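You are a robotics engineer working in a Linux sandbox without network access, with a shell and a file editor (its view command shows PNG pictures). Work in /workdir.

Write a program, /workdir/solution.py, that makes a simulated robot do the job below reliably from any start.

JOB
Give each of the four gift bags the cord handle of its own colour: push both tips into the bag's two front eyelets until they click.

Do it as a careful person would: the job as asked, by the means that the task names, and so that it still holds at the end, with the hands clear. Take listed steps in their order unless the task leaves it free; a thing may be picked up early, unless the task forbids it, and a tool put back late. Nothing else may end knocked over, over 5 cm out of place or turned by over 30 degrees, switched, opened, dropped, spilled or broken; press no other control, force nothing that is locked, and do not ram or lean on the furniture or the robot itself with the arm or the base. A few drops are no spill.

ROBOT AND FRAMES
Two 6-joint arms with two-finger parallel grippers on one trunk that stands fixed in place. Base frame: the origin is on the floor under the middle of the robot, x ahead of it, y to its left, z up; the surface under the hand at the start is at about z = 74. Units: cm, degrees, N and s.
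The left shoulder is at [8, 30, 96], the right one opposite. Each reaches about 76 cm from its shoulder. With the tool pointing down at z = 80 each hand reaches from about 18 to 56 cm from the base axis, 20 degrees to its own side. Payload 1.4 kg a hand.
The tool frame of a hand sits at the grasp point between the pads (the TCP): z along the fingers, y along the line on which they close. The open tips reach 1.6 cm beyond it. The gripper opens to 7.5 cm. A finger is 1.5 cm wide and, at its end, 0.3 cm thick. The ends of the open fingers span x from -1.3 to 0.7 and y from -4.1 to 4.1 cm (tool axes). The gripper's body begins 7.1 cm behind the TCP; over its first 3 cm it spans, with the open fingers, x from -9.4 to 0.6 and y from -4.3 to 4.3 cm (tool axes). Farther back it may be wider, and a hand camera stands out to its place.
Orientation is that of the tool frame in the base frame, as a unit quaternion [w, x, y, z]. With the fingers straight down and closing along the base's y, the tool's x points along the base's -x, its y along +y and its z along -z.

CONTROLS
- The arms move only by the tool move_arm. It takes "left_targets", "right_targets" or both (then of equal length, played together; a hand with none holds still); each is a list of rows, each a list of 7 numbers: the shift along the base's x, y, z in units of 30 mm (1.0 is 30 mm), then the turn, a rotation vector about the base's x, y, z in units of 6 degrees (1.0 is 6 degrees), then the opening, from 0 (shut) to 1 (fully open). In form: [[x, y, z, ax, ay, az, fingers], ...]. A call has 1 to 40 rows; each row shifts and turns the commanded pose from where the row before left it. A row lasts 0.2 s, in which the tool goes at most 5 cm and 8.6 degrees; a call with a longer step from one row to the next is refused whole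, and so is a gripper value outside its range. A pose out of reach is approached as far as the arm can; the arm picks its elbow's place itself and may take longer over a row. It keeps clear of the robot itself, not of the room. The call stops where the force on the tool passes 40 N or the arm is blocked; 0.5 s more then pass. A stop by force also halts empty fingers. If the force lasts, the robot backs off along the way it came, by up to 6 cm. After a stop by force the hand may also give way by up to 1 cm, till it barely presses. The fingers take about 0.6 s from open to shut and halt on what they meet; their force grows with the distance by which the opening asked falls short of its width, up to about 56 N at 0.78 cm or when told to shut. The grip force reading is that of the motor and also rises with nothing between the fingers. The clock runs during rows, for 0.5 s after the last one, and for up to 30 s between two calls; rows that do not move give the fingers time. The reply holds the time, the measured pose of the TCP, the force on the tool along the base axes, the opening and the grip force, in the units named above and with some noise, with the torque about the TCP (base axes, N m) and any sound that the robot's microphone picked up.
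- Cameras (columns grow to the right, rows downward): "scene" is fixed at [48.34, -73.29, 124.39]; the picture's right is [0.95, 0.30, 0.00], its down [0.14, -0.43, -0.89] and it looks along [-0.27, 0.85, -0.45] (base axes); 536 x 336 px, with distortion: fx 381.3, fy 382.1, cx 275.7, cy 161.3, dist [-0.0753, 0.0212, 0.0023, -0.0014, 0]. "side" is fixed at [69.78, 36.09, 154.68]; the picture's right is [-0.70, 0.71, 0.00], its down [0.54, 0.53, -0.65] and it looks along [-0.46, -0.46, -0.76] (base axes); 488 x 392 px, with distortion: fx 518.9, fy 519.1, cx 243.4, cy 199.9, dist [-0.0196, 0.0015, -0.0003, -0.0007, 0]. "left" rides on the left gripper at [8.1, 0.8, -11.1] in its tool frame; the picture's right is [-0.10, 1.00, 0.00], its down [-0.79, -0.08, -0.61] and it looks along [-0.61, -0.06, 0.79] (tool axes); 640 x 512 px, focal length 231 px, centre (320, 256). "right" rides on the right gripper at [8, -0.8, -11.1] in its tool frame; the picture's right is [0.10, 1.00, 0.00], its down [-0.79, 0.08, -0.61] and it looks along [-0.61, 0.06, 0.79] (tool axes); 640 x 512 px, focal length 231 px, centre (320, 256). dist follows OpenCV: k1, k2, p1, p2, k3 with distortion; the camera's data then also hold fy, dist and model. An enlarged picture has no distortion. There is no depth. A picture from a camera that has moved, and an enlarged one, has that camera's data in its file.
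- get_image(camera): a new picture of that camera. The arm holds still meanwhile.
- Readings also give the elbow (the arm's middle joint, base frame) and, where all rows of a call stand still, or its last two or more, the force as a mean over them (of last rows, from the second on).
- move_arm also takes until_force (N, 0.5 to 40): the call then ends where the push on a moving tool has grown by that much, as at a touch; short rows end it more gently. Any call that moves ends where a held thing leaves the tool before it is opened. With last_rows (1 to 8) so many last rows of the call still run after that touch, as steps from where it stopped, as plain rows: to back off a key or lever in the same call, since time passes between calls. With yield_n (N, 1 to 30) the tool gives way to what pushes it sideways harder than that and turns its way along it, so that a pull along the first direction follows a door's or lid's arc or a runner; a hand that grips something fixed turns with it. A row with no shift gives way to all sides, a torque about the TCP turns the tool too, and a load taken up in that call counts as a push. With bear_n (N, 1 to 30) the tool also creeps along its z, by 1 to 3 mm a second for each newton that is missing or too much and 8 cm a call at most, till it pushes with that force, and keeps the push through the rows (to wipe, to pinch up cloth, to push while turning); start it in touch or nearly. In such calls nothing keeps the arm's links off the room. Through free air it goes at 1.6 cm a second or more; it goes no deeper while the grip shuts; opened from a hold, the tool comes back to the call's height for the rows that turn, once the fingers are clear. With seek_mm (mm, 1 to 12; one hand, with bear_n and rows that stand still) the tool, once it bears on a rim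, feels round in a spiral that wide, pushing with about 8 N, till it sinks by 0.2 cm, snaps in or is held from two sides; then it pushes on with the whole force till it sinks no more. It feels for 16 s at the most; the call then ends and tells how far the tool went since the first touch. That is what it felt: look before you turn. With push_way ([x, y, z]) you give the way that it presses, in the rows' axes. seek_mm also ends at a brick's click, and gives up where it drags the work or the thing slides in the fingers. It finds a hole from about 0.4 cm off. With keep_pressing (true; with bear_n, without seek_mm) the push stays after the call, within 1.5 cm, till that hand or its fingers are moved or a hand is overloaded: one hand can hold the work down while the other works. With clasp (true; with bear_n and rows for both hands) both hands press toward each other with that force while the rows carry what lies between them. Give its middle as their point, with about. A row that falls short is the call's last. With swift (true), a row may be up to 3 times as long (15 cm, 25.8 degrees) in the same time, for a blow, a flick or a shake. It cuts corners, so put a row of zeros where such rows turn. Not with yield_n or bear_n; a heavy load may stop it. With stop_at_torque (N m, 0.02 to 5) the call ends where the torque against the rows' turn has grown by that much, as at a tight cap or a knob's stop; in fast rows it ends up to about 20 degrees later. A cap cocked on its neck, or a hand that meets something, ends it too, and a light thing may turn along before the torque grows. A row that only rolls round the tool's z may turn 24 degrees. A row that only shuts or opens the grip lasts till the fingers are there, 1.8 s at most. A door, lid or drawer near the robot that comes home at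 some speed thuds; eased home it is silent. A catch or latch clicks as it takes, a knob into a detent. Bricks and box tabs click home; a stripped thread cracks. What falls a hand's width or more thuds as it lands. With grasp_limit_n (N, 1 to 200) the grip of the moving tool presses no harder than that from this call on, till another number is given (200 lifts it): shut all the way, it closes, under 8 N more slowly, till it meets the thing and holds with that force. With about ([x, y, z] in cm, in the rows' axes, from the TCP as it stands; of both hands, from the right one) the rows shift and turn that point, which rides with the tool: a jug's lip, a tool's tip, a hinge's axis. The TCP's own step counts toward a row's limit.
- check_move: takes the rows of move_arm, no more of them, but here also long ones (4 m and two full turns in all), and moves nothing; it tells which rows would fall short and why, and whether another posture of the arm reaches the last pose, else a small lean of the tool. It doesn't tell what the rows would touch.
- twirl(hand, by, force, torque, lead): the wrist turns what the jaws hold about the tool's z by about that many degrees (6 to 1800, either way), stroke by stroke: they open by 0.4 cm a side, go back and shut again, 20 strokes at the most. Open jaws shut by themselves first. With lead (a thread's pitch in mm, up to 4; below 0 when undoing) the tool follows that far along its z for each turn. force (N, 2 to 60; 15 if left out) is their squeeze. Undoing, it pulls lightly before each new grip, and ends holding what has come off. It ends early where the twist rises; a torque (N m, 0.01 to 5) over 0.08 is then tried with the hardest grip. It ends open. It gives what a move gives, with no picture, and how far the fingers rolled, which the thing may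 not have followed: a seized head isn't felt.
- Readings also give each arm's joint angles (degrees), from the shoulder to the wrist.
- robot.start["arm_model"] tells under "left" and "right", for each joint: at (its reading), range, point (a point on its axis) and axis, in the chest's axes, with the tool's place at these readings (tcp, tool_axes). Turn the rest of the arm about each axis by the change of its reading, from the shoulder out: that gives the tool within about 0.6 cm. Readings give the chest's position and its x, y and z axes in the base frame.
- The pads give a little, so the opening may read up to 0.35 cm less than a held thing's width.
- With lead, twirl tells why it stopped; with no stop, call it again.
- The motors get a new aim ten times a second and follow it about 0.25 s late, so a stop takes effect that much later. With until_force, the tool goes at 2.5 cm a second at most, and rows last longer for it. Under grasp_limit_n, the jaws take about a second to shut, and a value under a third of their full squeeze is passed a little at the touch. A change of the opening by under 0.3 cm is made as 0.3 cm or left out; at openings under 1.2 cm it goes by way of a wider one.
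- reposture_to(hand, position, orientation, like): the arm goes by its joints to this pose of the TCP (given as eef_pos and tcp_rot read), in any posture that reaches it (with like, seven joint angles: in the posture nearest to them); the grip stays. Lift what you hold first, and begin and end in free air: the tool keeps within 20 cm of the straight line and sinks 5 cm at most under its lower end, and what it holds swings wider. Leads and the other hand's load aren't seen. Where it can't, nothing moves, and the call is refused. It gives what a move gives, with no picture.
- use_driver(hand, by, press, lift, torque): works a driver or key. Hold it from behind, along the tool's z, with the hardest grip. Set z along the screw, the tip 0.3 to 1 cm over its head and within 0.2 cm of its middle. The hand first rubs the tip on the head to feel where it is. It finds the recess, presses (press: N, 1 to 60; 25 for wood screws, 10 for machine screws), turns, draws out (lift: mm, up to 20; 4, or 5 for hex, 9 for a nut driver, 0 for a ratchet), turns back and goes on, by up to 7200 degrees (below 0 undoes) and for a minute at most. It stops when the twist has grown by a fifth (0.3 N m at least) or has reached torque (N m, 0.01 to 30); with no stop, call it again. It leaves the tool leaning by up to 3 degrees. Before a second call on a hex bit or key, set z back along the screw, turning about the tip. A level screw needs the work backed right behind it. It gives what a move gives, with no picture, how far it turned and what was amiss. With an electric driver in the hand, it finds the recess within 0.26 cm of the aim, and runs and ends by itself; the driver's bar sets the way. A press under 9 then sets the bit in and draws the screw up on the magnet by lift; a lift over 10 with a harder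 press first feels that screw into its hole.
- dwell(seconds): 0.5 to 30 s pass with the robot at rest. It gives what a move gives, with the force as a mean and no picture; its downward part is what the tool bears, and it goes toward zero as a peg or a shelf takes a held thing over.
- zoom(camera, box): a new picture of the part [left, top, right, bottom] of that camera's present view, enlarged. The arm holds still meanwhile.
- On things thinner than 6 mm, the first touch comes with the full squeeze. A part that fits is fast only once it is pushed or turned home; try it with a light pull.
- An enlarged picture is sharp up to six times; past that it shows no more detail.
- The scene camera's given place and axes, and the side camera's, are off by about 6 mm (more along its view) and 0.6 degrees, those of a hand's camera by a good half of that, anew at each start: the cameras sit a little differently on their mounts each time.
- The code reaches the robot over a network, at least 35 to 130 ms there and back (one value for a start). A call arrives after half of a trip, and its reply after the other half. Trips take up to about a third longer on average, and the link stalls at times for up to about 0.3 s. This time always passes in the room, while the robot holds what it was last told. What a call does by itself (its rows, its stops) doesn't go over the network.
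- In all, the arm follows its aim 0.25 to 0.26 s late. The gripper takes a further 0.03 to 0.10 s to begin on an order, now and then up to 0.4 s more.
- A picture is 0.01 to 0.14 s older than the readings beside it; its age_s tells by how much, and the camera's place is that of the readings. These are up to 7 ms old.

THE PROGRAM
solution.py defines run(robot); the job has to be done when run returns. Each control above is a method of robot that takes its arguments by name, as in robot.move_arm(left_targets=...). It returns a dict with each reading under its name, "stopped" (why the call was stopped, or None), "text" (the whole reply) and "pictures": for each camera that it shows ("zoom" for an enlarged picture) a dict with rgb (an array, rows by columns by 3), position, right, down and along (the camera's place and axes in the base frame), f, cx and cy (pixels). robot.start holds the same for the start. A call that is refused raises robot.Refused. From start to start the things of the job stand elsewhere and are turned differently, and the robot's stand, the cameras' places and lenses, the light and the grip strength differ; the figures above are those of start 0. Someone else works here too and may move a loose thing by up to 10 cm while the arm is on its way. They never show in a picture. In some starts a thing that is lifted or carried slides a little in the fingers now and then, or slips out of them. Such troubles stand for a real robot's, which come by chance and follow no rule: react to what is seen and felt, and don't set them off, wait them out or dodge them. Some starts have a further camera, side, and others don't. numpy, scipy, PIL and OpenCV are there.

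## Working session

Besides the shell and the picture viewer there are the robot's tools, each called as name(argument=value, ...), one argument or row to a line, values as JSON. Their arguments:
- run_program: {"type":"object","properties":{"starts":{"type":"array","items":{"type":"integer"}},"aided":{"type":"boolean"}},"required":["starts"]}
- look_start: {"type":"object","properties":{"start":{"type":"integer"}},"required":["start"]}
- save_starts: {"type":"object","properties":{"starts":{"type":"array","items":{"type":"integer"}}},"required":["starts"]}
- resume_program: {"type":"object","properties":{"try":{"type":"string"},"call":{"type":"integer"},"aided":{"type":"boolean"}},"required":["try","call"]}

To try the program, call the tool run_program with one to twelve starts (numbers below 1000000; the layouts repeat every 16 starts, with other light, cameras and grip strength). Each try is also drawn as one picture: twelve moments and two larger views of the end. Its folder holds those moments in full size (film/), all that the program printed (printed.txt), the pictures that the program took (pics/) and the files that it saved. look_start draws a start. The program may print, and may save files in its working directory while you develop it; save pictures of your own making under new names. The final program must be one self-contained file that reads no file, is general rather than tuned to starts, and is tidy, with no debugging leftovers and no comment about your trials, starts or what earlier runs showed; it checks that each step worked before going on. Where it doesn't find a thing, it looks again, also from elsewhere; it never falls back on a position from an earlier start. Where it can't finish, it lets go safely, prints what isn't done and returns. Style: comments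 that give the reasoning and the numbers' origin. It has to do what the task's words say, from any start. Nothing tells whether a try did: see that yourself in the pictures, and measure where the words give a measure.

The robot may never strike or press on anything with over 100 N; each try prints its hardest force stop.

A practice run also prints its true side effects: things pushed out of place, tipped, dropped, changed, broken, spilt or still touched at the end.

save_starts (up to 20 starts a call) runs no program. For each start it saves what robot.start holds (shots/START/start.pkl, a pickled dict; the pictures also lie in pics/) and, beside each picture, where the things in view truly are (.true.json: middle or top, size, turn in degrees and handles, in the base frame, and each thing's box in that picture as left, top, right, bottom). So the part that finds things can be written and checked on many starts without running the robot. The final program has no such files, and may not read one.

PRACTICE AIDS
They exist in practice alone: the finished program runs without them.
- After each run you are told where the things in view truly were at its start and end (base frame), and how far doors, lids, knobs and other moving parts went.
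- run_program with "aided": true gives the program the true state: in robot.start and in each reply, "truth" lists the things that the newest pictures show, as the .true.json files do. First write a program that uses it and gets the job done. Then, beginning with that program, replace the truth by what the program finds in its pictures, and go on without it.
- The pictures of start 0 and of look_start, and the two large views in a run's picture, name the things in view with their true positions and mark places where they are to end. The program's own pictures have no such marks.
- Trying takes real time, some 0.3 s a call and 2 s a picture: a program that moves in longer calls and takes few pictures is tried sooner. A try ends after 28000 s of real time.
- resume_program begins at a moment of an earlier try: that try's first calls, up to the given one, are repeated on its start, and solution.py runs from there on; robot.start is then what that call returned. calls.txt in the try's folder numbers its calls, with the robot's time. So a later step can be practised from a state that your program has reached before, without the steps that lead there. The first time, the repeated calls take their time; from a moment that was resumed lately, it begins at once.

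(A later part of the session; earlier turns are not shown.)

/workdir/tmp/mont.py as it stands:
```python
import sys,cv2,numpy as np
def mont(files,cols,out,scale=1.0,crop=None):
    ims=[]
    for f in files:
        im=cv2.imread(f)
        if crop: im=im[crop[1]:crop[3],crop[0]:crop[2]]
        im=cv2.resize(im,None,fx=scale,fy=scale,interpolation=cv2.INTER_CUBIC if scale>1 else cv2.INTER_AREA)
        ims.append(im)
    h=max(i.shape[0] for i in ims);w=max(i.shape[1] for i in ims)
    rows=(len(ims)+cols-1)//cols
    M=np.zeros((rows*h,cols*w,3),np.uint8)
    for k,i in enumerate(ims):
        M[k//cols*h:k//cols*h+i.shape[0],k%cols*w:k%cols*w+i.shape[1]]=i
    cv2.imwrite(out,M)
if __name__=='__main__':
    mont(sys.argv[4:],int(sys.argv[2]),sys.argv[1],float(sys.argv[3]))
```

View /workdir/tmp/a.png

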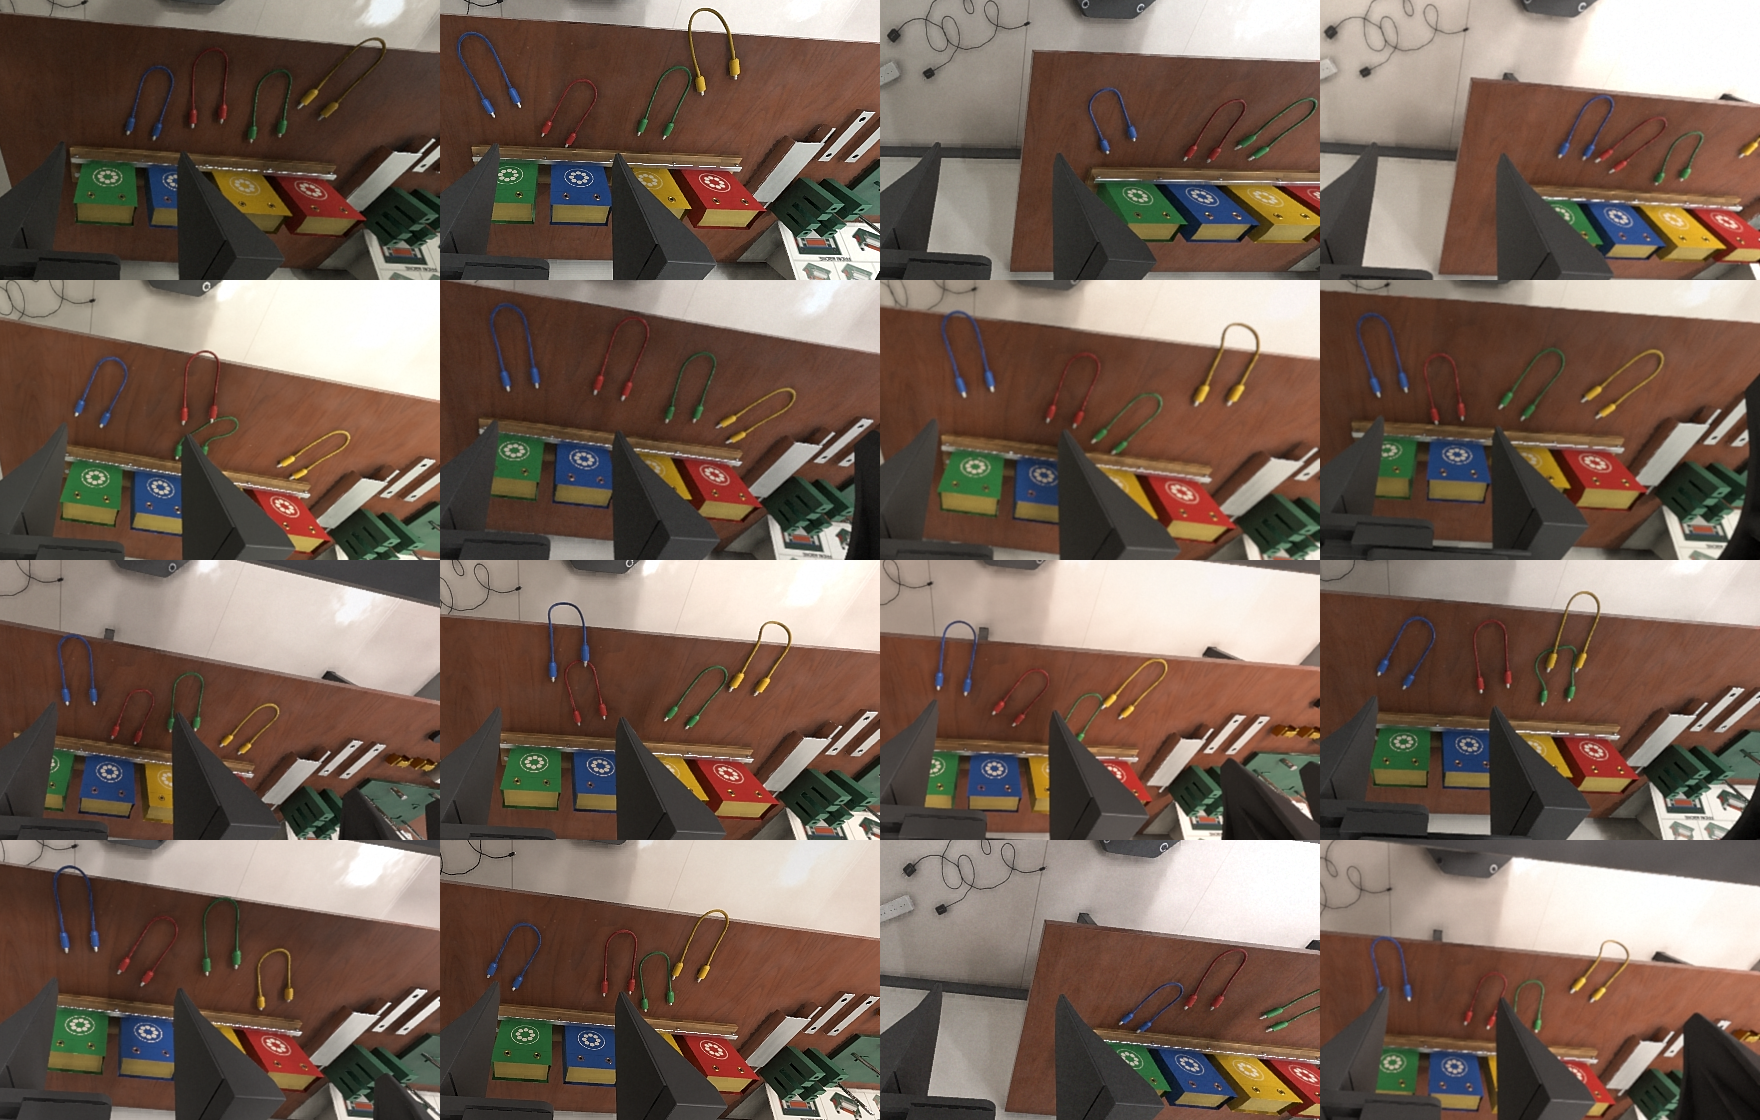

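View /workdir/tmp/b.png

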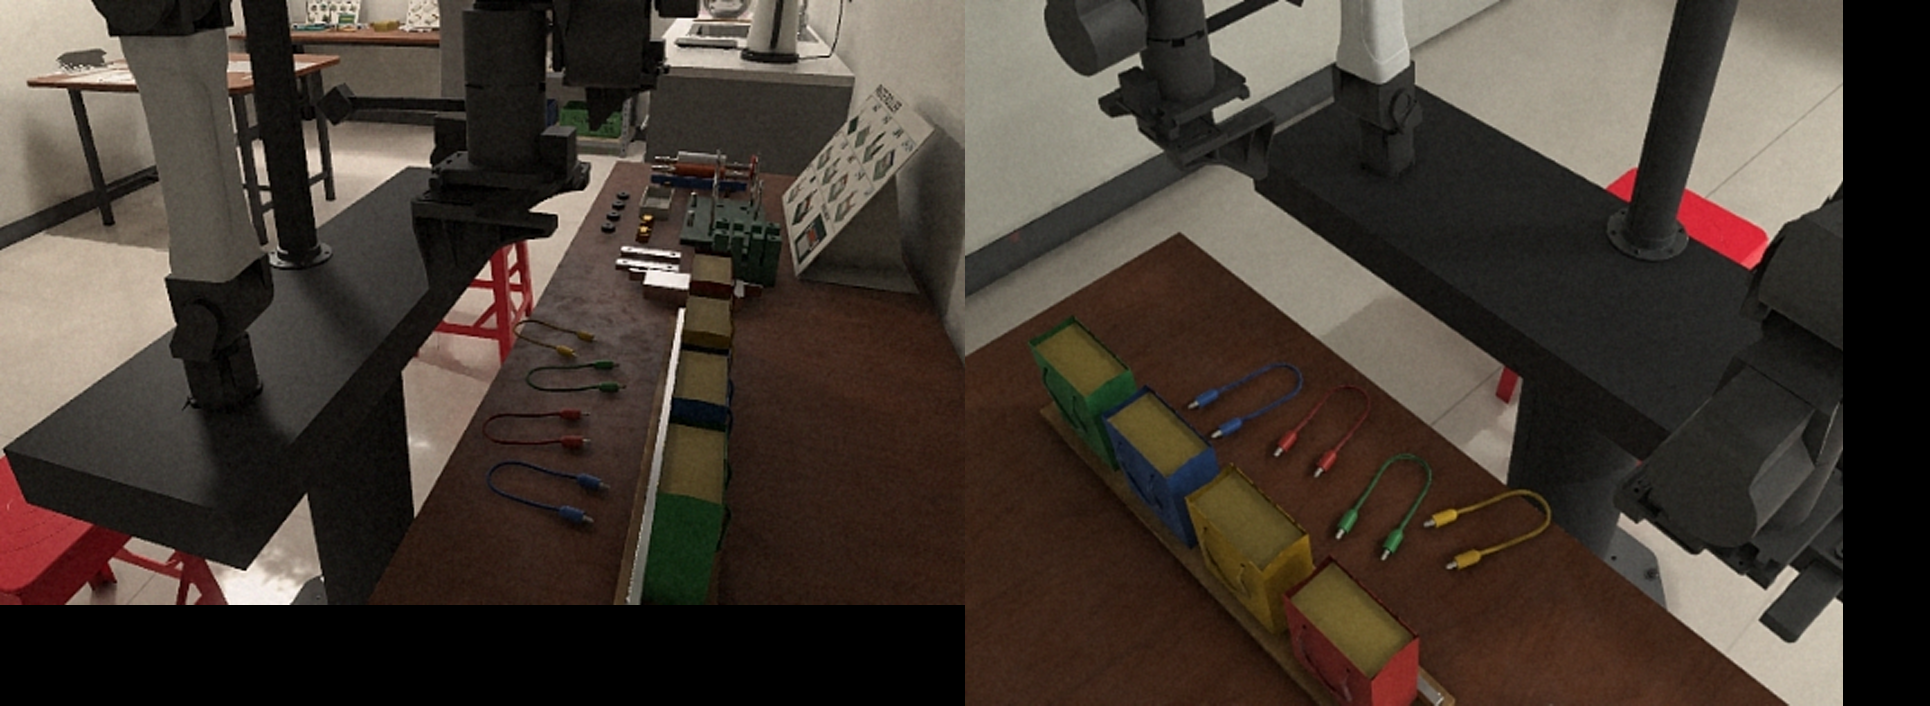

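```bash
cd /workdir; python3 -c "
import json,pickle
for i in range(16):
    s=pickle.load(open(f'shots/{i}/start.pkl','rb'))
    print(i,list(s['pictures']),s['left_eef_pos'],s['right_eef_pos'],s['chest position'])
    T={}
    for c in s['pictures']:
        for t in json.load(open(f'shots/{i}/pics/000_{c}.true.json'))['things']:
            T[(t['name'],tuple(t['centre']))]=t
    for k,t in T.items():
        if 'tip' in k[0]: print('    ',k[0][:6],t['centre'],t['yaw']+90,t['tilt'],end=';')
    print()
    print('    ',set(k[0] for k in T if 'handle' not in k[0]))
"
```

```text
0 ['scene', 'right', 'left', 'side'] [30.65, 30.05, 100.95] [29.14, -26.6, 101.35] [0.01, 0.01, 96.01]
     red ha [36.1, -8.9, 74.6] 14.0 90;     red ha [37.3, -13.7, 74.6] 14.0 90;     yellow [34.3, 8.7, 74.6] -21.0 90;     yellow [32.5, 4.1, 74.6] -21.0 90;     blue h [40.4, -19.6, 74.6] -8.0 90;     blue h [39.7, -24.6, 74.6] -8.0 90;     green  [38.0, 2.7, 74.6] 17.0 90;     green  [39.5, -2.1, 74.6] 17.0 90;
     {'bridge', 'bearing block', 'feed plate'}
1 ['scene', 'right', 'left', 'side'] [25.59, 8.85, 101.48] [29.49, -15.34, 101.41] [0.02, -0.01, 96.01]
     red ha [42.8, -12.0, 74.6] -25.0 90;     red ha [40.6, -16.5, 74.6] -25.0 90;     yellow [29.0, 12.4, 74.6] 34.0 90;     yellow [31.8, 8.3, 74.6] 34.0 90;     blue h [35.3, -21.7, 74.6] 24.0 90;     blue h [37.3, -26.2, 74.6] 24.0 90;     green  [40.0, 5.7, 74.6] -6.0 90;     green  [39.5, 0.7, 74.6] -6.0 90;
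     {'bridge', 'feed plate'}
2 ['scene', 'right', 'left', 'side'] [25.62, 8.89, 101.54] [26.65, -45.5, 101.01] [-0.0, 0.0, 96.0]
     red ha [41.3, -2.2, 74.6] -4.0 90;     red ha [40.9, -7.2, 74.6] -4.0 90;     yellow [37.3, 22.9, 74.6] -12.0 90;     yellow [36.3, 18.0, 74.6] -12.0 90;     blue h [37.1, -20.0, 74.6] 35.0 90;     blue h [39.9, -24.1, 74.6] 35.0 90;     green  [40.8, 6.6, 74.6] -29.0 90;     green  [38.4, 2.3, 74.6] -29.0 90;
     {'feed plate'}
3 ['scene', 'right', 'left', 'side'] [25.1, 10.92, 101.39] [26.67, -45.8, 101.09] [-0.01, -0.0, 96.0]
     red ha [43.5, -7.0, 74.6] -28.0 90;     red ha [41.1, -11.4, 74.6] -28.0 90;     yellow [37.5, 21.6, 74.6] 0.0 90;     yellow [37.5, 16.6, 74.6] 0.0 90;     blue h [40.5, -15.0, 74.6] -1.0 90;     blue h [40.4, -20.0, 74.6] -1.0 90;     green  [44.2, 8.7, 74.6] 18.0 90;     green  [45.8, 3.9, 74.6] 18.0 90;
     set()
4 ['scene', 'right', 'left', 'side'] [25.15, 10.56, 101.41] [29.61, -15.12, 101.41] [-0.0, 0.01, 96.01]
     red ha [38.0, 0.8, 74.6] 16.0 90;     red ha [39.3, -4.0, 74.6] 16.0 90;     yellow [47.9, 23.3, 74.6] -30.0 90;     yellow [45.4, 19.0, 74.6] -30.0 90;     blue h [42.8, -17.9, 74.6] -17.0 90;     blue h [41.3, -22.7, 74.6] -17.0 90;     green  [46.3, 2.4, 74.6] 10.0 90;     green  [47.2, -2.5, 74.6] 10.0 90;
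     set()
5 ['scene', 'right', 'left', 'side'] [26.46, 6.53, 101.49] [28.69, -17.3, 101.34] [0.0, 0.0, 96.0]
     red ha [35.7, -5.1, 74.6] -4.0 90;     red ha [35.4, -10.1, 74.6] -4.0 90;     yellow [41.9, 19.0, 74.6] -37.0 90;     yellow [38.9, 15.0, 74.6] -37.0 90;     blue h [35.7, -20.6, 74.6] 15.0 90;     blue h [37.0, -25.4, 74.6] 15.0 90;     green  [38.1, 9.0, 74.6] 10.0 90;     green  [38.9, 4.1, 74.6] 10.0 90;
     {'bridge', 'feed plate'}
6 ['scene', 'right', 'left', 'side'] [31.48, 24.27, 101.36] [26.06, -8.0, 101.32] [-0.01, 0.02, 96.0]
     red ha [38.0, 4.1, 74.6] -5.0 90;     red ha [37.6, -0.9, 74.6] -5.0 90;     yellow [30.6, 26.6, 74.6] 8.0 90;     yellow [31.3, 21.7, 74.6] 8.0 90;     blue h [33.1, -11.8, 74.6] 19.0 90;     blue h [34.8, -16.5, 74.6] 19.0 90;     green  [42.9, 13.5, 74.6] -24.0 90;     green  [40.9, 8.9, 74.6] -24.0 90;
     {'bridge', 'side cheek', 'feed plate'}
7 ['scene', 'right', 'left', 'side'] [26.23, 8.14, 101.39] [30.26, -13.88, 101.37] [-0.0, -0.01, 96.0]
     red ha [41.4, -9.9, 74.6] 15.0 90;     red ha [42.7, -14.7, 74.6] 15.0 90;     yellow [39.6, 16.1, 74.6] -36.0 90;     yellow [36.6, 12.1, 74.6] -36.0 90;     blue h [36.7, -20.3, 74.6] 14.0 90;     blue h [37.8, -25.2, 74.6] 14.0 90;     green  [40.8, 2.2, 74.6] -24.0 90;     green  [38.7, -2.4, 74.6] -24.0 90;
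     {'bridge', 'feed plate'}
8 ['scene', 'right', 'left', 'side'] [29.7, 15.58, 101.4] [25.95, -7.82, 101.35] [0.01, 0.02, 96.01]
     red ha [47.1, -0.4, 74.6] -8.0 90;     red ha [46.4, -5.4, 74.6] -8.0 90;     yellow [45.9, 22.7, 74.6] -16.0 90;     yellow [44.5, 17.9, 74.6] -16.0 90;     blue h [39.0, -10.4, 74.6] 11.0 90;     blue h [39.9, -15.3, 74.6] 11.0 90;     green  [41.4, 10.2, 74.6] 13.0 90;     green  [42.6, 5.4, 74.6] 13.0 90;
     {'bridge', 'feed plate'}
9 ['scene', 'right', 'left', 'side'] [29.99, 14.04, 101.55] [30.14, -14.47, 101.38] [-0.01, -0.02, 96.01]
     red ha [43.4, -5.6, 74.6] 21.0 90;     red ha [45.2, -10.3, 74.6] 21.0 90;     yellow [36.3, 21.0, 74.6] -5.0 90;     yellow [35.9, 16.2, 74.6] -5.0 90;     blue h [33.4, -10.4, 74.6] 10.0 91;     blue h [36.5, -15.5, 74.6] 6.0 90;     green  [44.5, 12.0, 74.6] -18.0 90;     green  [42.9, 7.2, 74.6] -18.0 90;
     {'bridge', 'feed plate'}
10 ['scene', 'right', 'left', 'side'] [29.47, 16.43, 101.36] [26.14, -8.0, 101.36] [0.0, 0.01, 95.99]
     red ha [43.7, -1.1, 74.6] -31.0 90;     red ha [41.1, -5.4, 74.6] -31.0 90;     yellow [40.5, 20.3, 74.6] -26.0 90;     yellow [38.3, 15.8, 74.6] -26.0 90;     blue h [37.1, -11.3, 74.6] -9.0 90;     blue h [36.3, -16.2, 74.6] -9.0 90;     green  [47.9, 12.8, 74.6] -14.0 90;     green  [46.6, 8.0, 74.6] -14.0 90;
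     {'bridge', 'feed plate'}
11 ['scene', 'right', 'left', 'side'] [25.3, 10.1, 101.53] [30.36, -13.93, 101.36] [-0.0, -0.0, 96.02]
     red ha [40.7, 0.5, 74.6] 18.0 90;     red ha [42.2, -4.2, 74.6] 18.0 90;     yellow [36.7, 12.1, 74.6] 4.0 90;     yellow [37.1, 7.1, 74.6] 4.0 90;     blue h [42.5, -17.5, 74.6] -29.0 90;     blue h [40.0, -21.9, 74.6] -29.0 90;     green  [42.9, 13.3, 74.6] 14.0 90;     green  [44.1, 8.5, 74.6] 14.0 90;
     set()
12 ['scene', 'right', 'left', 'side'] [31.8, 23.24, 101.42] [26.83, -3.32, 101.31] [-0.01, 0.02, 96.0]
     red ha [39.2, 3.2, 74.6] -22.0 90;     red ha [37.3, -1.4, 74.6] -22.0 90;     yellow [39.0, 31.0, 74.6] 30.0 90;     yellow [41.5, 26.7, 74.6] 30.0 90;     blue h [33.5, -6.6, 74.6] 10.0 90;     blue h [34.4, -11.5, 74.6] 10.0 90;     green  [33.4, 17.9, 74.6] 23.0 90;     green  [35.4, 13.3, 74.6] 23.0 90;
     {'bridge', 'feed plate'}
13 ['scene', 'right', 'left', 'side'] [25.39, 9.74, 101.47] [30.09, -14.68, 101.36] [-0.01, 0.02, 96.0]
     red ha [42.8, 1.1, 74.6] 11.0 90;     red ha [43.8, -3.8, 74.6] 11.0 90;     yellow [38.7, 13.4, 74.6] 1.0 90;     yellow [38.8, 8.4, 74.6] 1.0 90;     blue h [44.6, -20.3, 74.6] -26.0 90;     blue h [42.5, -24.8, 74.6] -26.0 90;     green  [44.5, 9.8, 74.6] 25.0 90;     green  [46.7, 5.3, 74.6] 25.0 90;
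     set()
14 ['scene', 'right', 'left', 'side'] [30.46, 13.78, 101.4] [26.64, -45.7, 101.04] [0.01, 0.0, 95.99]
     red ha [40.3, -4.0, 74.6] 5.0 90;     red ha [40.8, -8.9, 74.6] 5.0 90;     yellow [40.0, 22.8, 74.6] -14.0 90;     yellow [38.8, 18.0, 74.6] -14.0 90;     blue h [48.2, -14.4, 74.6] -22.0 90;     blue h [46.4, -19.1, 74.6] -22.0 90;     green  [44.6, 12.0, 74.6] -38.0 90;     green  [41.5, 8.0, 74.6] -38.0 90;
     {'bridge', 'feed plate'}
15 ['scene', 'right', 'left', 'side'] [25.07, 10.35, 101.5] [25.1, -10.18, 101.39] [0.01, 0.0, 96.01]
     red ha [44.4, 1.5, 74.6] -8.0 90;     red ha [43.7, -3.4, 74.6] -8.0 90;     yellow [36.1, 20.6, 74.6] -19.0 90;     yellow [34.4, 15.9, 74.6] -19.0 90;     blue h [38.9, -15.7, 74.6] 10.0 90;     blue h [39.8, -20.6, 74.6] 10.0 90;     green  [44.4, 11.6, 74.6] 10.0 90;     green  [45.3, 6.7, 74.6] 10.0 90;
     set()
```

look_start(
  start=4,
)

```text
clock: 0.0
left_eef_pos: [25.15, 10.56, 101.41]
left_tcp_rot: [0.0, 0.007, 1.0, -0.004]
left_wrist_force: [-0.1, -0.3, 0.2]
left_wrist_torque: [0.02, 0.01, -0.01]
left_gripper_width: 7.51
left_finger_force: 0.0
left_joint angles: [39.5, 7.5, 0.0, 88.8, 83.4, 89.7, 38.7]
left_elbow: [10.19, 26.52, 122.21]
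right_eef_pos: [29.61, -15.12, 101.41]
right_tcp_rot: [-0.003, -0.008, 1.0, 0.005]
right_wrist_force: [-0.2, 0.1, 0.7]
right_wrist_torque: [0.01, 0.0, -0.03]
right_gripper_width: 7.51
right_finger_force: 0.2
right_joint angles: [27.7, 10.3, 0.0, 85.6, 84.1, 89.3, 26.9]
right_elbow: [11.9, -26.88, 121.99]
chest position: [-0.0, 0.01, 96.01]
chest axes: [[1.0, 0.0, 0.0], [0.0, 1.0, 0.0], [0.0, 0.0, 1.0]]
pictures: runs/002_start4/pics/000_scene.png, runs/002_start4/pics/000_right.png, runs/002_start4/pics/000_left.png, runs/002_start4/pics/000_side.png
```

```bash
cd /workdir; python3 -c "
import sys; sys.path.insert(0,'tmp')
from mont import mont
mont([f'shots/{i}/pics/000_side.png' for i in [1,2,4,9,10,11,13,14]],4,'tmp/a.png',1.0)
mont([f'shots/{i}/pics/000_scene.png' for i in [1,2,4,9,10,11,13,14,15]],3,'tmp/b.png',1.0)
"
```

```text
(no output)
```

View /workdir/tmp/a.png

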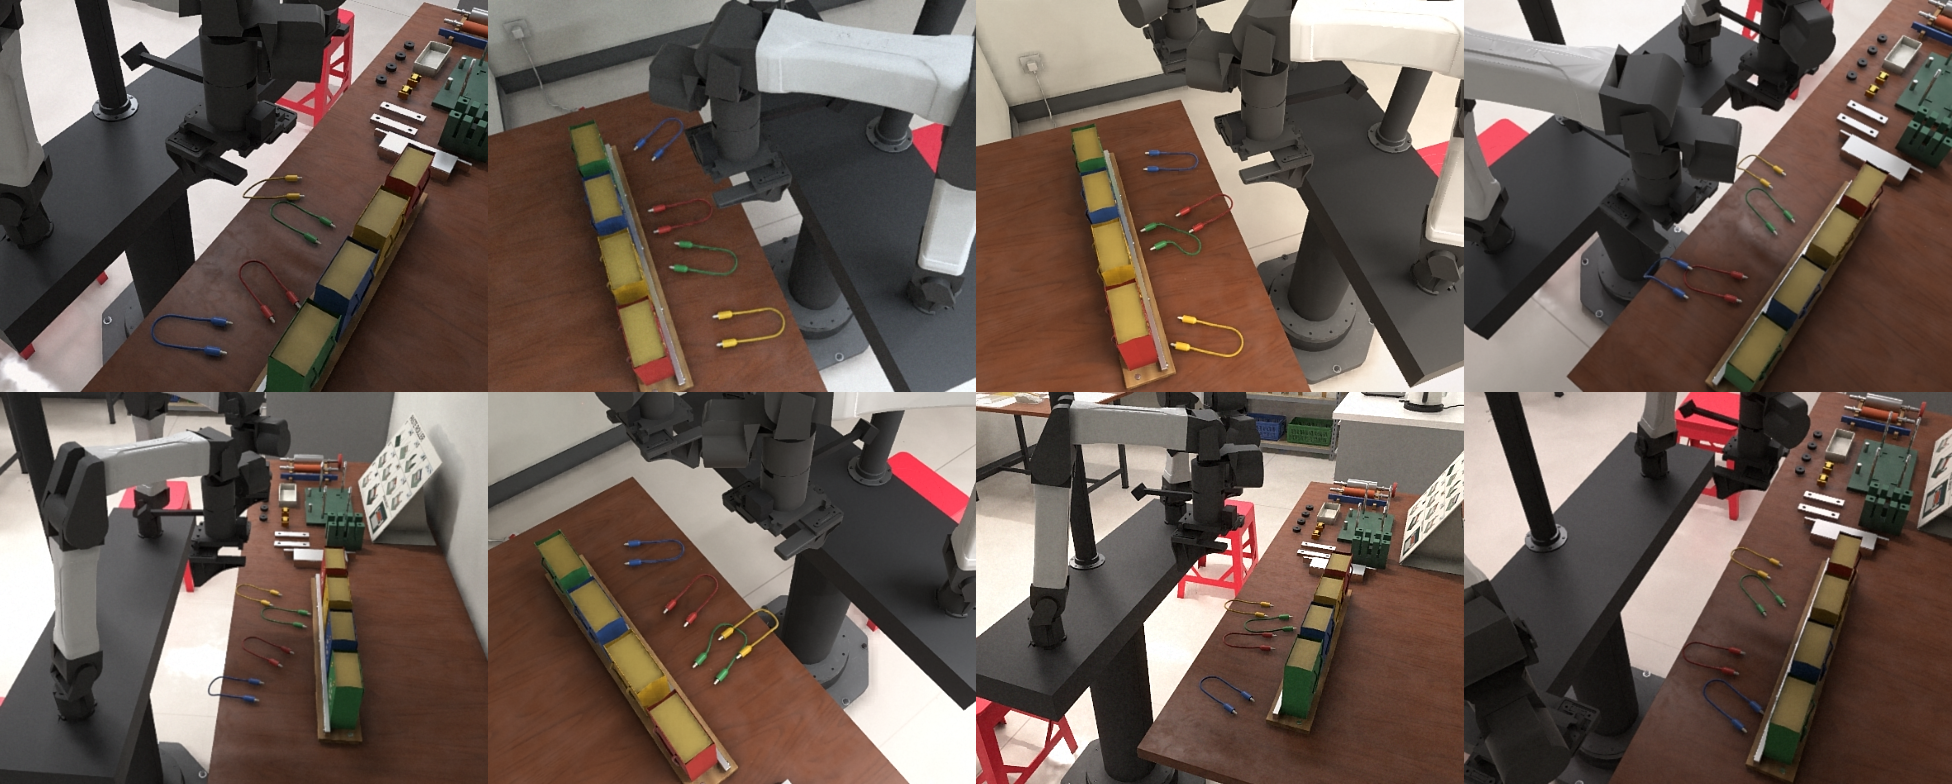

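View /workdir/tmp/b.png

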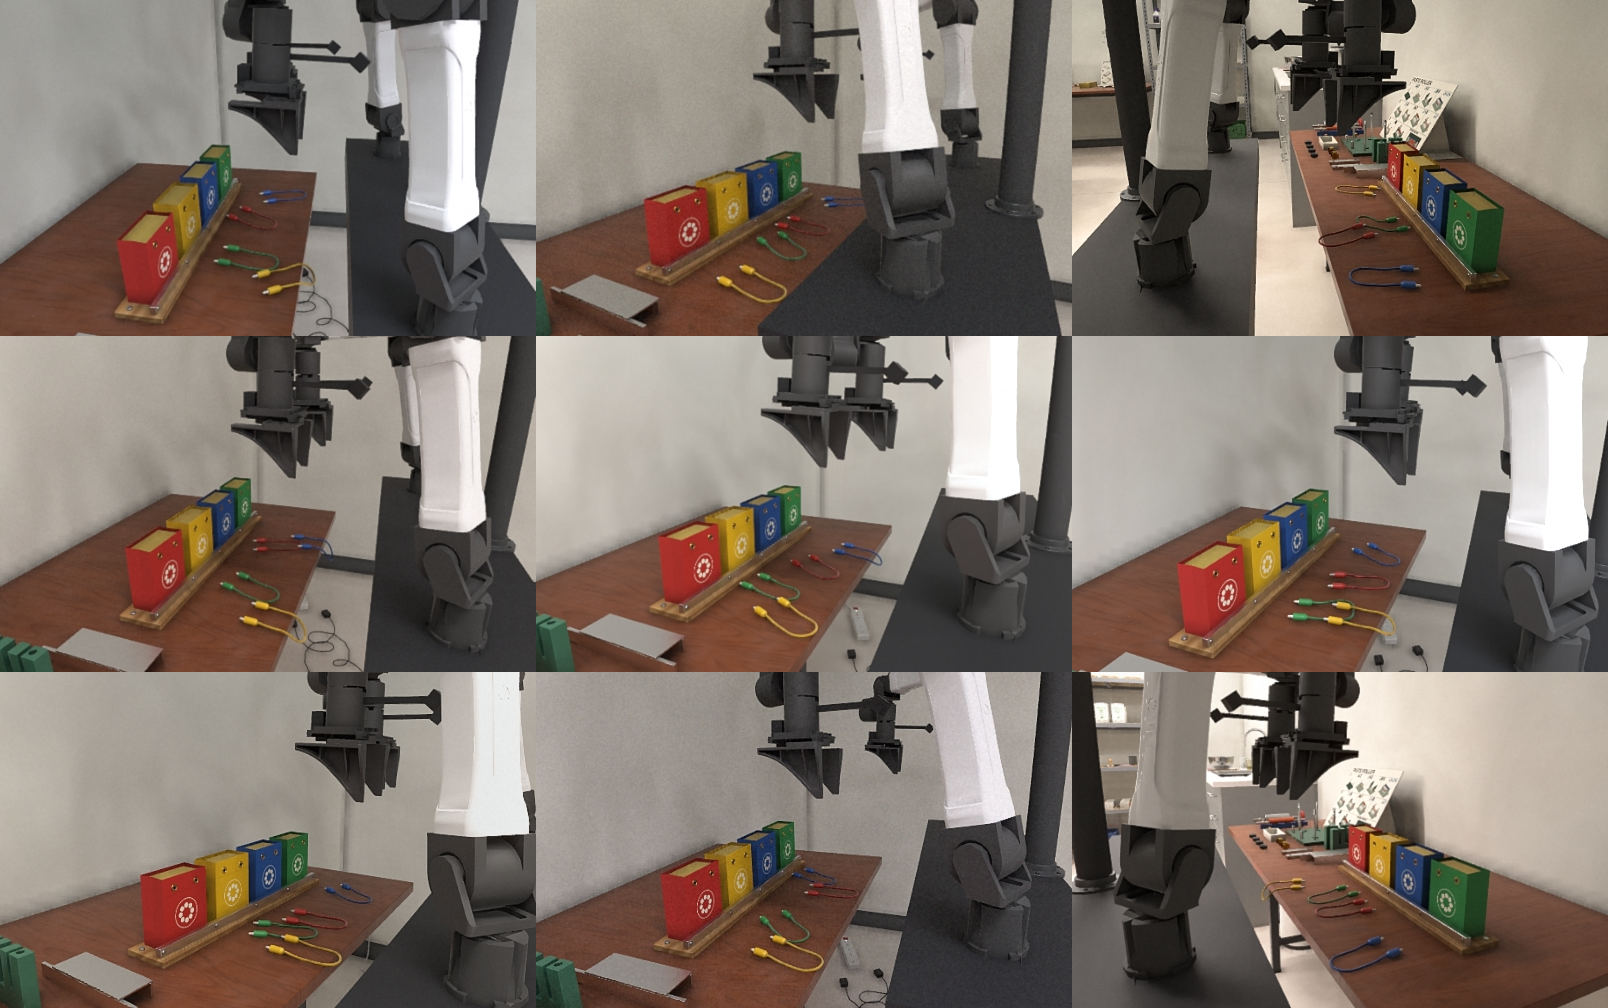

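```bash
cd /workdir; cat > solution.py <<'E'
import numpy as np, pickle, os, sys
from scipy.spatial.transform import Rotation as Rot
def qR(q): return Rot.from_quat([q[1],q[2],q[3],q[0]]).as_matrix()
DOWN=np.diag([-1.,1,-1])
def tool(yaw,tilt,roll=0):
    return Rot.from_euler('z',yaw,degrees=True).as_matrix()@Rot.from_euler('x',roll,degrees=True).as_matrix()@Rot.from_euler('y',-tilt,degrees=True).as_matrix()@DOWN
def run(robot):
    print(os.getcwd(), os.path.exists('/workdir/tmp/mont.py'), [a for a in dir(robot) if not a.startswith('_')])
    s=robot.start
    cmd={h:[np.array(s[h+'_eef_pos']),qR(s[h+'_tcp_rot'])] for h in ('left','right')}
    def go(h,p,R,g=1,step=2.5,hold=1,**k):
        p=np.array(p,float);d=p-cmd[h][0]; w=Rot.from_matrix(R@cmd[h][1].T).as_rotvec(degrees=True)
        n=int(max(1,np.ceil(np.linalg.norm(d)/step),np.ceil(np.linalg.norm(w)/6)))
        rows=[list(d/n/3)+list(w/n/6)+[g]]*n+[[0]*6+[g]]*hold
        r=robot.move_arm(**{h+'_targets':rows},**k)
        cmd[h]=[p,R]
        e=Rot.from_matrix(qR(r[h+'_tcp_rot'])@R.T).as_rotvec(degrees=True)
        print(h,'cmd',p,'err',np.round(r[h+'_eef_pos']-p,2),np.round(e,2),'F',r[h+'_wrist_force'],r['stopped'],list(r.get('pictures',{})),r['clock'],r[h+'_joint angles'])
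        return r
    r=go('right',[36,-19,92],tool(0,30))
    print(r['text']); print({k:v for k,v in r.items() if k not in('text','pictures')})
    r=go('right',[36,-19,92],tool(0,30))
    r=robot.get_image(camera='right'); print(r['text'])
    r=go('right',[40,-19,85],tool(0,30))
    r=robot.get_image(camera='right')
    r=robot.zoom(camera='right',box=[240,150,400,278]); print(r['text'],{k:(v if k!='rgb' else v.shape) for k,v in r['pictures']['zoom'].items()})
    for i in range(5): r=go('right',[40,-19+0.1*(i+1),85],tool(0,30))
    for i in range(5): r=go('right',[40,-18.5-0.1*(i+1),85],tool(0,30))
    for i in range(5): r=go('right',[40,-19,85+0.1*(i+1)],tool(0,30))
    for i in range(5): r=go('right',[40,-19,85.5-0.1*(i+1)],tool(0,30))
    r=go('right',[38,-22,80],tool(-8,30))
    r=robot.get_image(camera='right')
    r=robot.zoom(camera='right',box=[220,240,420,400])
    r=robot.zoom(camera='scene',box=[280,120,480,320])
    r=robot.get_image(camera='scene')
    r=go('right',[38,-22,80],tool(-8,30),g=0,hold=4)
    r=robot.get_image(camera='right')
    r=robot.check_move(right_targets=[[3,12,1,0,0,0,1],[0,3,0,0,0,0,1]]); print(r)
E
```

```text
(no output)
```

run_program(
  starts=[0],
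  aided=true,
)

```text
start 0: the program ran to its end; ended at 28 s after 34 calls; force stops 0; side effects: none; picture: runs/003_start0/film.png
truly, at the start (base frame, cm): red cord handle middle [30.5, -12.9, 74.3]; red handle tip middle [36.1, -8.9, 74.6], turned -76.0 degrees; red handle tip middle [37.3, -13.7, 74.6], turned -76.0 degrees; yellow cord handle middle [27.4, 8.7, 74.3]; yellow handle tip middle [34.3, 8.7, 74.6], turned -111.0 degrees; yellow handle tip middle [32.5, 4.1, 74.6], turned -111.0 degrees; blue cord handle middle [33.6, -21.2, 74.3]; blue handle tip middle [40.4, -19.6, 74.6], turned -98.0 degrees; blue handle tip middle [39.7, -24.6, 74.6], turned -98.0 degrees; green cord handle middle [32.6, -1.6, 74.3]; green handle tip middle [38.0, 2.7, 74.6], turned -73.0 degrees; green handle tip middle [39.5, -2.1, 74.6], turned -73.0 degrees; bridge middle [39.5, 34.2, 74.6], turned -90.0 degrees; bridge middle [39.5, 39.8, 74.6], turned -90.0 degrees; feed plate middle [47.5, 26.5, 75.3], turned 0.0 degrees; bearing block middle [37.3, 46.8, 75.3], turned -90.0 degrees
truly, at the end (base frame, cm): red cord handle middle [30.5, -12.9, 74.3]; red handle tip middle [36.1, -8.9, 74.6], turned -76.0 degrees; red handle tip middle [37.3, -13.7, 74.6], turned -76.0 degrees; yellow cord handle middle [27.4, 8.7, 74.3]; yellow handle tip middle [34.3, 8.7, 74.6], turned -111.0 degrees; yellow handle tip middle [32.5, 4.1, 74.6], turned -111.0 degrees; blue cord handle middle [33.6, -21.2, 74.3]; blue handle tip middle [40.4, -19.6, 74.6], turned -98.0 degrees; blue handle tip middle [39.7, -24.6, 74.6], turned -98.0 degrees; green cord handle middle [32.6, -1.6, 74.3]; green handle tip middle [38.0, 2.7, 74.6], turned -73.0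 degrees; green handle tip middle [39.5, -2.1, 74.6], turned -73.0 degrees; bridge middle [39.5, 34.2, 74.6], turned -90.0 degrees; bridge middle [39.5, 39.8, 74.6], turned -90.0 degrees; feed plate middle [47.5, 26.5, 75.3], turned 0.0 degrees; bearing block middle [37.3, 46.8, 75.3], turned -90.0 degrees
l short': "row 1, 2 (row 1: the arm can't take that pose from this posture; short by 3.0 cm and 0.0 degrees; no clear posture reaches the last pose from here)", 'truth': [{'name': 'red cord handle', 'centre': [30.5, -12.9, 74.3], 'corners': [[34.7, -9.2, 74.6], [26.8, -12.0, 74.2], [27.6, -15.4, 74.2], [35.9, -14.1, 74.6]], 'top_z': 74.6}, {'name': 'red handle tip', 'centre': [36.1, -8.9, 74.6], 'size': [1.2, 1.2, 3.4], 'yaw': -76.0, 'tilt': 90, 'foot_top_z': [74.0, 75.2]}, {'name': 'red handle tip', 'centre': [37.3, -13.7, 74.6], 'size': [1.2, 1.2, 3.4], 'yaw': -76.0, 'tilt': 90, 'foot_top_z': [74.0, 75.2]}, {'name': 'yellow cord handle', 'centre': [27.4, 8.7, 74.3], 'corners': [[24.9, 11.6, 74.2], [23.6, 8.4, 74.1], [31.1, 4.6, 74.6], [32.9, 9.3, 74.6]], 'top_z': 74.6}, {'name': 'yellow handle tip', 'centre': [34.3, 8.7, 74.6], 'size': [1.2, 1.2, 3.4], 'yaw': -111.0, 'tilt': 90, 'foot_top_z': [74.0, 75.2]}, {'name': 'yellow handle tip', 'centre': [32.5, 4.1, 74.6], 'size': [1.2, 1.2, 3.4], 'yaw': -111.0, 'tilt': 90, 'foot_top_z': [74.0, 75.2]}, {'name': 'blue cord handle', 'centre': [33.6, -21.2, 74.3], 'corners': [[30.6, -19.0, 74.2], [30.1, -22.4, 74.2], [38.2, -24.3, 74.6], [38.9, -19.4, 74.6]], 'top_z': 74.6}, {'name': 'blue handle tip', 'centre': [40.4, -19.6, 74.6], 'size': [1.2, 1.2, 3.4], 'yaw': -98.0, 'tilt': 90, 'foot_top_z': [74.0, 75.2]}, {'name': 'blue handle tip', 'centre': [39.7, -24.6, 74.6], 'size': [1.2, 1.2, 3.4], 'yaw': -98.0, 'tilt': 90, 'foot_top_z':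 [74.0, 75.2]}, {'name': 'green cord handle', 'centre': [32.6, -1.6, 74.3], 'corners': [[36.6, 2.2, 74.6], [28.9, -1.0, 74.2], [29.9, -4.3, 74.2], [38.1, -2.5, 74.6]], 'top_z': 74.6}, {'name': 'green handle tip', 'centre': [38.0, 2.7, 74.6], 'size': [1.2, 1.2, 3.4], 'yaw': -73.0, 'tilt': 90, 'foot_top_z': [74.0, 75.2]}, {'name': 'green handle tip', 'centre': [39.5, -2.1, 74.6], 'size': [1.2, 1.2, 3.4], 'yaw': -73.0, 'tilt': 90, 'foot_top_z': [74.0, 75.2]}, {'name': 'bridge', 'centre': [39.5, 34.2, 74.6], 'size': [2.2, 10.4, 1.2], 'yaw': -90.0, 'tilt': 0, 'foot_top_z': [74.0, 75.2]}, {'name': 'bridge', 'centre': [39.5, 39.8, 74.6], 'size': [2.2, 10.4, 1.2], 'yaw': -90.0, 'tilt': 0, 'foot_top_z': [74.0, 75.2]}, {'name': 'feed plate', 'centre': [47.5, 26.5, 75.3], 'size': [20.8, 5.6, 2.7], 'yaw': 0.0, 'tilt': 0, 'foot_top_z': [74.0, 76.7]}, {'name': 'bearing block', 'centre': [37.3, 46.8, 75.3], 'size': [3.0, 2.4, 2.5], 'yaw': -90.0, 'tilt': 0, 'foot_top_z': [74.0, 76.5]}], 'pictures': {}}
```

```bash
cd /workdir; ls runs/003_start0 runs/003_start0/pics; cut -c1-420 runs/003_start0/printed.txt
```

```text
runs/003_start0:
calls.txt
film
film.png
pics
printed.txt
solution.py

runs/003_start0/pics:
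000_left.json
000_left.png
000_right.json
000_right.png
000_scene.json
000_scene.png
000_side.json
000_side.png
003_right.json
003_right.png
005_right.json
005_right.png
006_zoom.json
006_zoom.png
032_right.json
032_right.png
033_zoom.json
033_zoom.png
034_zoom.json
034_zoom.png
035_scene.json
035_scene.png
037_right.json
037_right.png
/workdir/runs/003_start0 True ['Refused', 'start']
right cmd [ 36. -19.  92.] err [-0.17 -0.15  0.  ] [0.18 1.4  1.11] F [3.3, 0.0, 1.5] None [] 2.0 [22.7, -3.7, 0.0, 123.7, 33.1, 100.0, 19.2]
clock: 2.0
left_eef_pos: [30.65, 30.04, 100.95]
left_tcp_rot: [0.003, 0.01, 1.0, 0.006]
left_wrist_force: [-0.7, 0.4, -0.4]
left_wrist_torque: [0.0, -0.01, -0.02]
left_gripper_width: 7.51
left_finger_force: 0.1
left_joint angles: [0.5, 4.1, 0.0, 93.6, 82.0, 90.7, -0.7]
left_elbow: [9.9, 30.01, 122.31]
right_eef_pos: [35.83, -19.15, 92.0]
right_tcp_rot: [0.247, -0.009, 0.969, 0.004]
right_wrist_force: [3.3, 0.0, 1.5]
right_wrist_torque: [0.01, 0.08, 0.05]
right_gripper_width: 7.51
right_finger_force: 0.1
right_joint angles: [22.7, -3.7, 0.0, 123.7, 33.1, 100.0, 19.2]
right_elbow: [6.29, -29.88, 122.3]
right joints allow a turn about the tool's z of: [100.0, -150.0]
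chest position: [0.01, 0.01, 96.01]
chest axes: [[1.0, 0.0, 0.0], [0.0, 1.0, 0.0], [0.0, 0.0, 1.0]]
{'stopped': None, 'clock': 2.0, 'left_eef_pos': [30.65, 30.04, 100.95], 'left_tcp_rot': [0.003, 0.01, 1.0, 0.006], 'left_wrist_force': [-0.7, 0.4, -0.4], 'left_wrist_torque': [0.0, -0.01, -0.02], 'left_gripper_width': 7.51, 'left_finger_force': 0.1, 'left_joint angles': [0.5, 4.1, 0.0, 93.6, 82.0, 90.7, -0.7], 'left_elbow': [9.9, 30.01, 122.31], 'right_eef_pos': [35.83, -19.15, 92.0], 'right_tcp_rot': [0.247, -0.009,
right cmd [ 36. -19.  92.] err [ 0.02 -0.14  0.07] [-0.07  0.82  0.69] F [2.3, 0.4, 0.6] None [] 2.9 [22.8, -3.7, 0.0, 123.7, 32.6, 100.6, 19.5]
taken
right cmd [ 40. -19.  85.] err [0.13 0.   0.8 ] [ 0.18 -0.6  -0.66] F [1.0, 1.3, 1.2] None [] 4.6 [20.5, 9.5, 0.0, 125.8, 15.8, 100.5, 18.6]
4.00 times; it has an f, cx and cy of its own {'position': array([ 27.56, -19.57,  91.27]), 'right': array([-0.0693,  0.9966, -0.0465]), 'down': array([0.3656, 0.0688, 0.9282]), 'along': array([ 0.9282,  0.0473, -0.3692]), 'f': 923.5, 'cx': 320.0, 'cy': 424.0, 'age_s': 0.021, 'rgb': (512, 640, 3)}
right cmd [ 40.  -18.9  85. ] err [ 0.22 -0.05  0.82] [ 0.29 -0.85 -0.63] F [0.0, -0.1, 1.7] None [] 5.7 [20.5, 9.6, 0.0, 125.8, 15.5, 100.5, 18.5]
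right cmd [ 40.  -18.8  85. ] err [ 0.17 -0.08  0.71] [ 0.15 -0.74 -0.55] F [-0.1, -0.1, 0.9] None [] 6.6 [20.7, 9.7, 0.0, 125.8, 15.5, 100.5, 18.6]
right cmd [ 40.  -18.7  85. ] err [ 0.12 -0.11  0.65] [ 0.04 -0.6  -0.58] F [-0.6, 0.6, 2.3] None [] 7.6 [20.8, 9.9, 0.0, 125.8, 15.5, 100.5, 18.6]
right cmd [ 40.  -18.6  85. ] err [ 0.11 -0.2   0.62] [ 0.12 -0.49 -0.44] F [-0.2, -1.0, 1.9] None [] 8.6 [20.8, 9.9, 0.0, 125.8, 15.4, 100.5, 18.6]
right cmd [ 40.  -18.5  85. ] err [ 0.09 -0.28  0.56] [ 0.12 -0.38 -0.44] F [-0.9, -1.2, 0.9] None [] 9.5 [20.8, 10.0, 0.0, 125.8, 15.4, 100.6, 18.6]
right cmd [ 40.  -18.6  85. ] err [ 0.09 -0.18  0.55] [ 0.12 -0.38 -0.44] F [-0.1, -0.7, 0.6] None [] 10.5 [20.8, 10.0, 0.0, 125.8, 15.4, 100.5, 18.6]
right cmd [ 40.  -18.7  85. ] err [ 0.08 -0.08  0.54] [ 0.12 -0.38 -0.44] F [-0.3, -0.4, 1.6] None [] 11.4 [20.9, 10.0, 0.0, 125.8, 15.4, 100.5, 18.6]
right cmd [ 40.  -18.8  85. ] err [0.11 0.01 0.54] [ 0.12 -0.49 -0.44] F [0.5, 0.4, 1.2] None [] 12.4 [20.8, 10.0, 0.0, 125.9, 15.4, 100.5, 18.6]
right cmd [ 40.  -18.9  85. ] err [0.11 0.02 0.53] [ 0.04 -0.49 -0.58] F [-0.3, -0.2, 0.7] None [] 13.3 [20.7, 10.0, 0.0, 125.9, 15.4, 100.5, 18.6]
right cmd [ 40. -19.  85.] err [0.15 0.09 0.53] [ 0.07 -0.49 -0.69] F [0.7, 0.5, 1.2] None [] 14.3 [20.6, 10.0, 0.0, 125.9, 15.2, 100.5, 18.6]
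right cmd [ 40.  -19.   85.1] err [0.16 0.06 0.45] [ 0.07 -0.49 -0.69] F [0.2, 0.1, 1.3] None [] 15.3 [20.6, 10.0, 0.0, 125.9, 15.2, 100.5, 18.5]
right cmd [ 40.  -19.   85.2] err [0.16 0.05 0.34] [ 0.07 -0.49 -0.69] F [-0.1, 0.4, 1.5] None [] 16.2 [20.6, 10.0, 0.0, 125.9, 15.2, 100.5, 18.5]
right cmd [ 40.  -19.   85.3] err [0.16 0.05 0.24] [ 0.07 -0.49 -0.69] F [0.6, 0.6, 1.8] None [] 17.2 [20.6, 10.0, 0.0, 125.9, 15.2, 100.5, 18.5]
right cmd [ 40.  -19.   85.4] err [0.16 0.04 0.14] [ 0.07 -0.49 -0.69] F [0.3, -1.2, 0.5] None [] 18.2 [20.5, 10.0, 0.0, 125.9, 15.3, 100.5, 18.5]
right cmd [ 40.  -19.   85.5] err [0.15 0.03 0.04] [ 0.07 -0.49 -0.69] F [-0.6, 0.0, 0.0] None [] 19.2 [20.5, 10.0, 0.0, 125.9, 15.3, 100.5, 18.5]
right cmd [ 40.  -19.   85.4] err [0.15 0.03 0.14] [ 0.07 -0.49 -0.69] F [0.3, 0.4, 0.0] None [] 20.2 [20.5, 10.0, 0.0, 125.9, 15.3, 100.5, 18.5]
right cmd [ 40.  -19.   85.3] err [0.15 0.03 0.24] [ 0.07 -0.49 -0.69] F [0.6, 0.7, 0.2] None [] 21.1 [20.5, 10.0, 0.0, 125.9, 15.3, 100.5, 18.5]
right cmd [ 40.  -19.   85.2] err [0.15 0.02 0.33] [ 0.07 -0.49 -0.69] F [0.7, 0.5, 0.0] None [] 22.1 [20.5, 10.0, 0.0, 125.9, 15.2, 100.5, 18.5]
right cmd [ 40.  -19.   85.1] err [0.14 0.   0.42] [ 0.07 -0.49 -0.69] F [-0.1, 0.4, 1.3] None [] 23.1 [20.5, 10.0, 0.0, 126.0, 15.2, 100.5, 18.5]
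right cmd [ 40. -19.  85.] err [0.13 0.01 0.5 ] [ 0.07 -0.49 -0.69] F [0.5, 0.5, 0.3] None [] 24.0 [20.5, 10.0, 0.0, 126.0, 15.2, 100.5, 18.5]
right cmd [ 38. -22.  80.] err [-0.05  0.3   0.35] [0.29 0.26 1.66] F [-0.3, -0.1, 0.6] None [] 25.4 [17.5, 13.1, 0.0, 136.8, 2.5, 101.4, 21.2]
right cmd [ 38. -22.  80.] err [0.2  0.3  0.43] [ 0.4  -0.36  1.11] F [-0.2, 0.1, 0.8] None [] 27.6 [17.5, 13.1, 0.0, 136.8, 1.9, 101.7, 21.5]
{'stopped': None, 'text': "right hand would fall short: row 1, 2 (row 1: the arm can't take that pose from this posture; short by 3.0 cm and 0.0 degrees; no clear posture reaches the last pose from here)", 'right hand would fall short': "row 1, 2 (row 1: the arm can't take that pose from this posture; short by 3.0 cm and 0.0 degrees; no clear posture reaches the last pose from here)", 'truth': [{'name': 'red cord han
```

```bash
cd /workdir; P=runs/003_start0/pics; python3 tmp/mont.py tmp/a.png 3 1.0 $P/005_right.png $P/006_zoom.png $P/032_right.png $P/033_zoom.png $P/034_zoom.png $P/037_right.png
```

```text
(no output)
```

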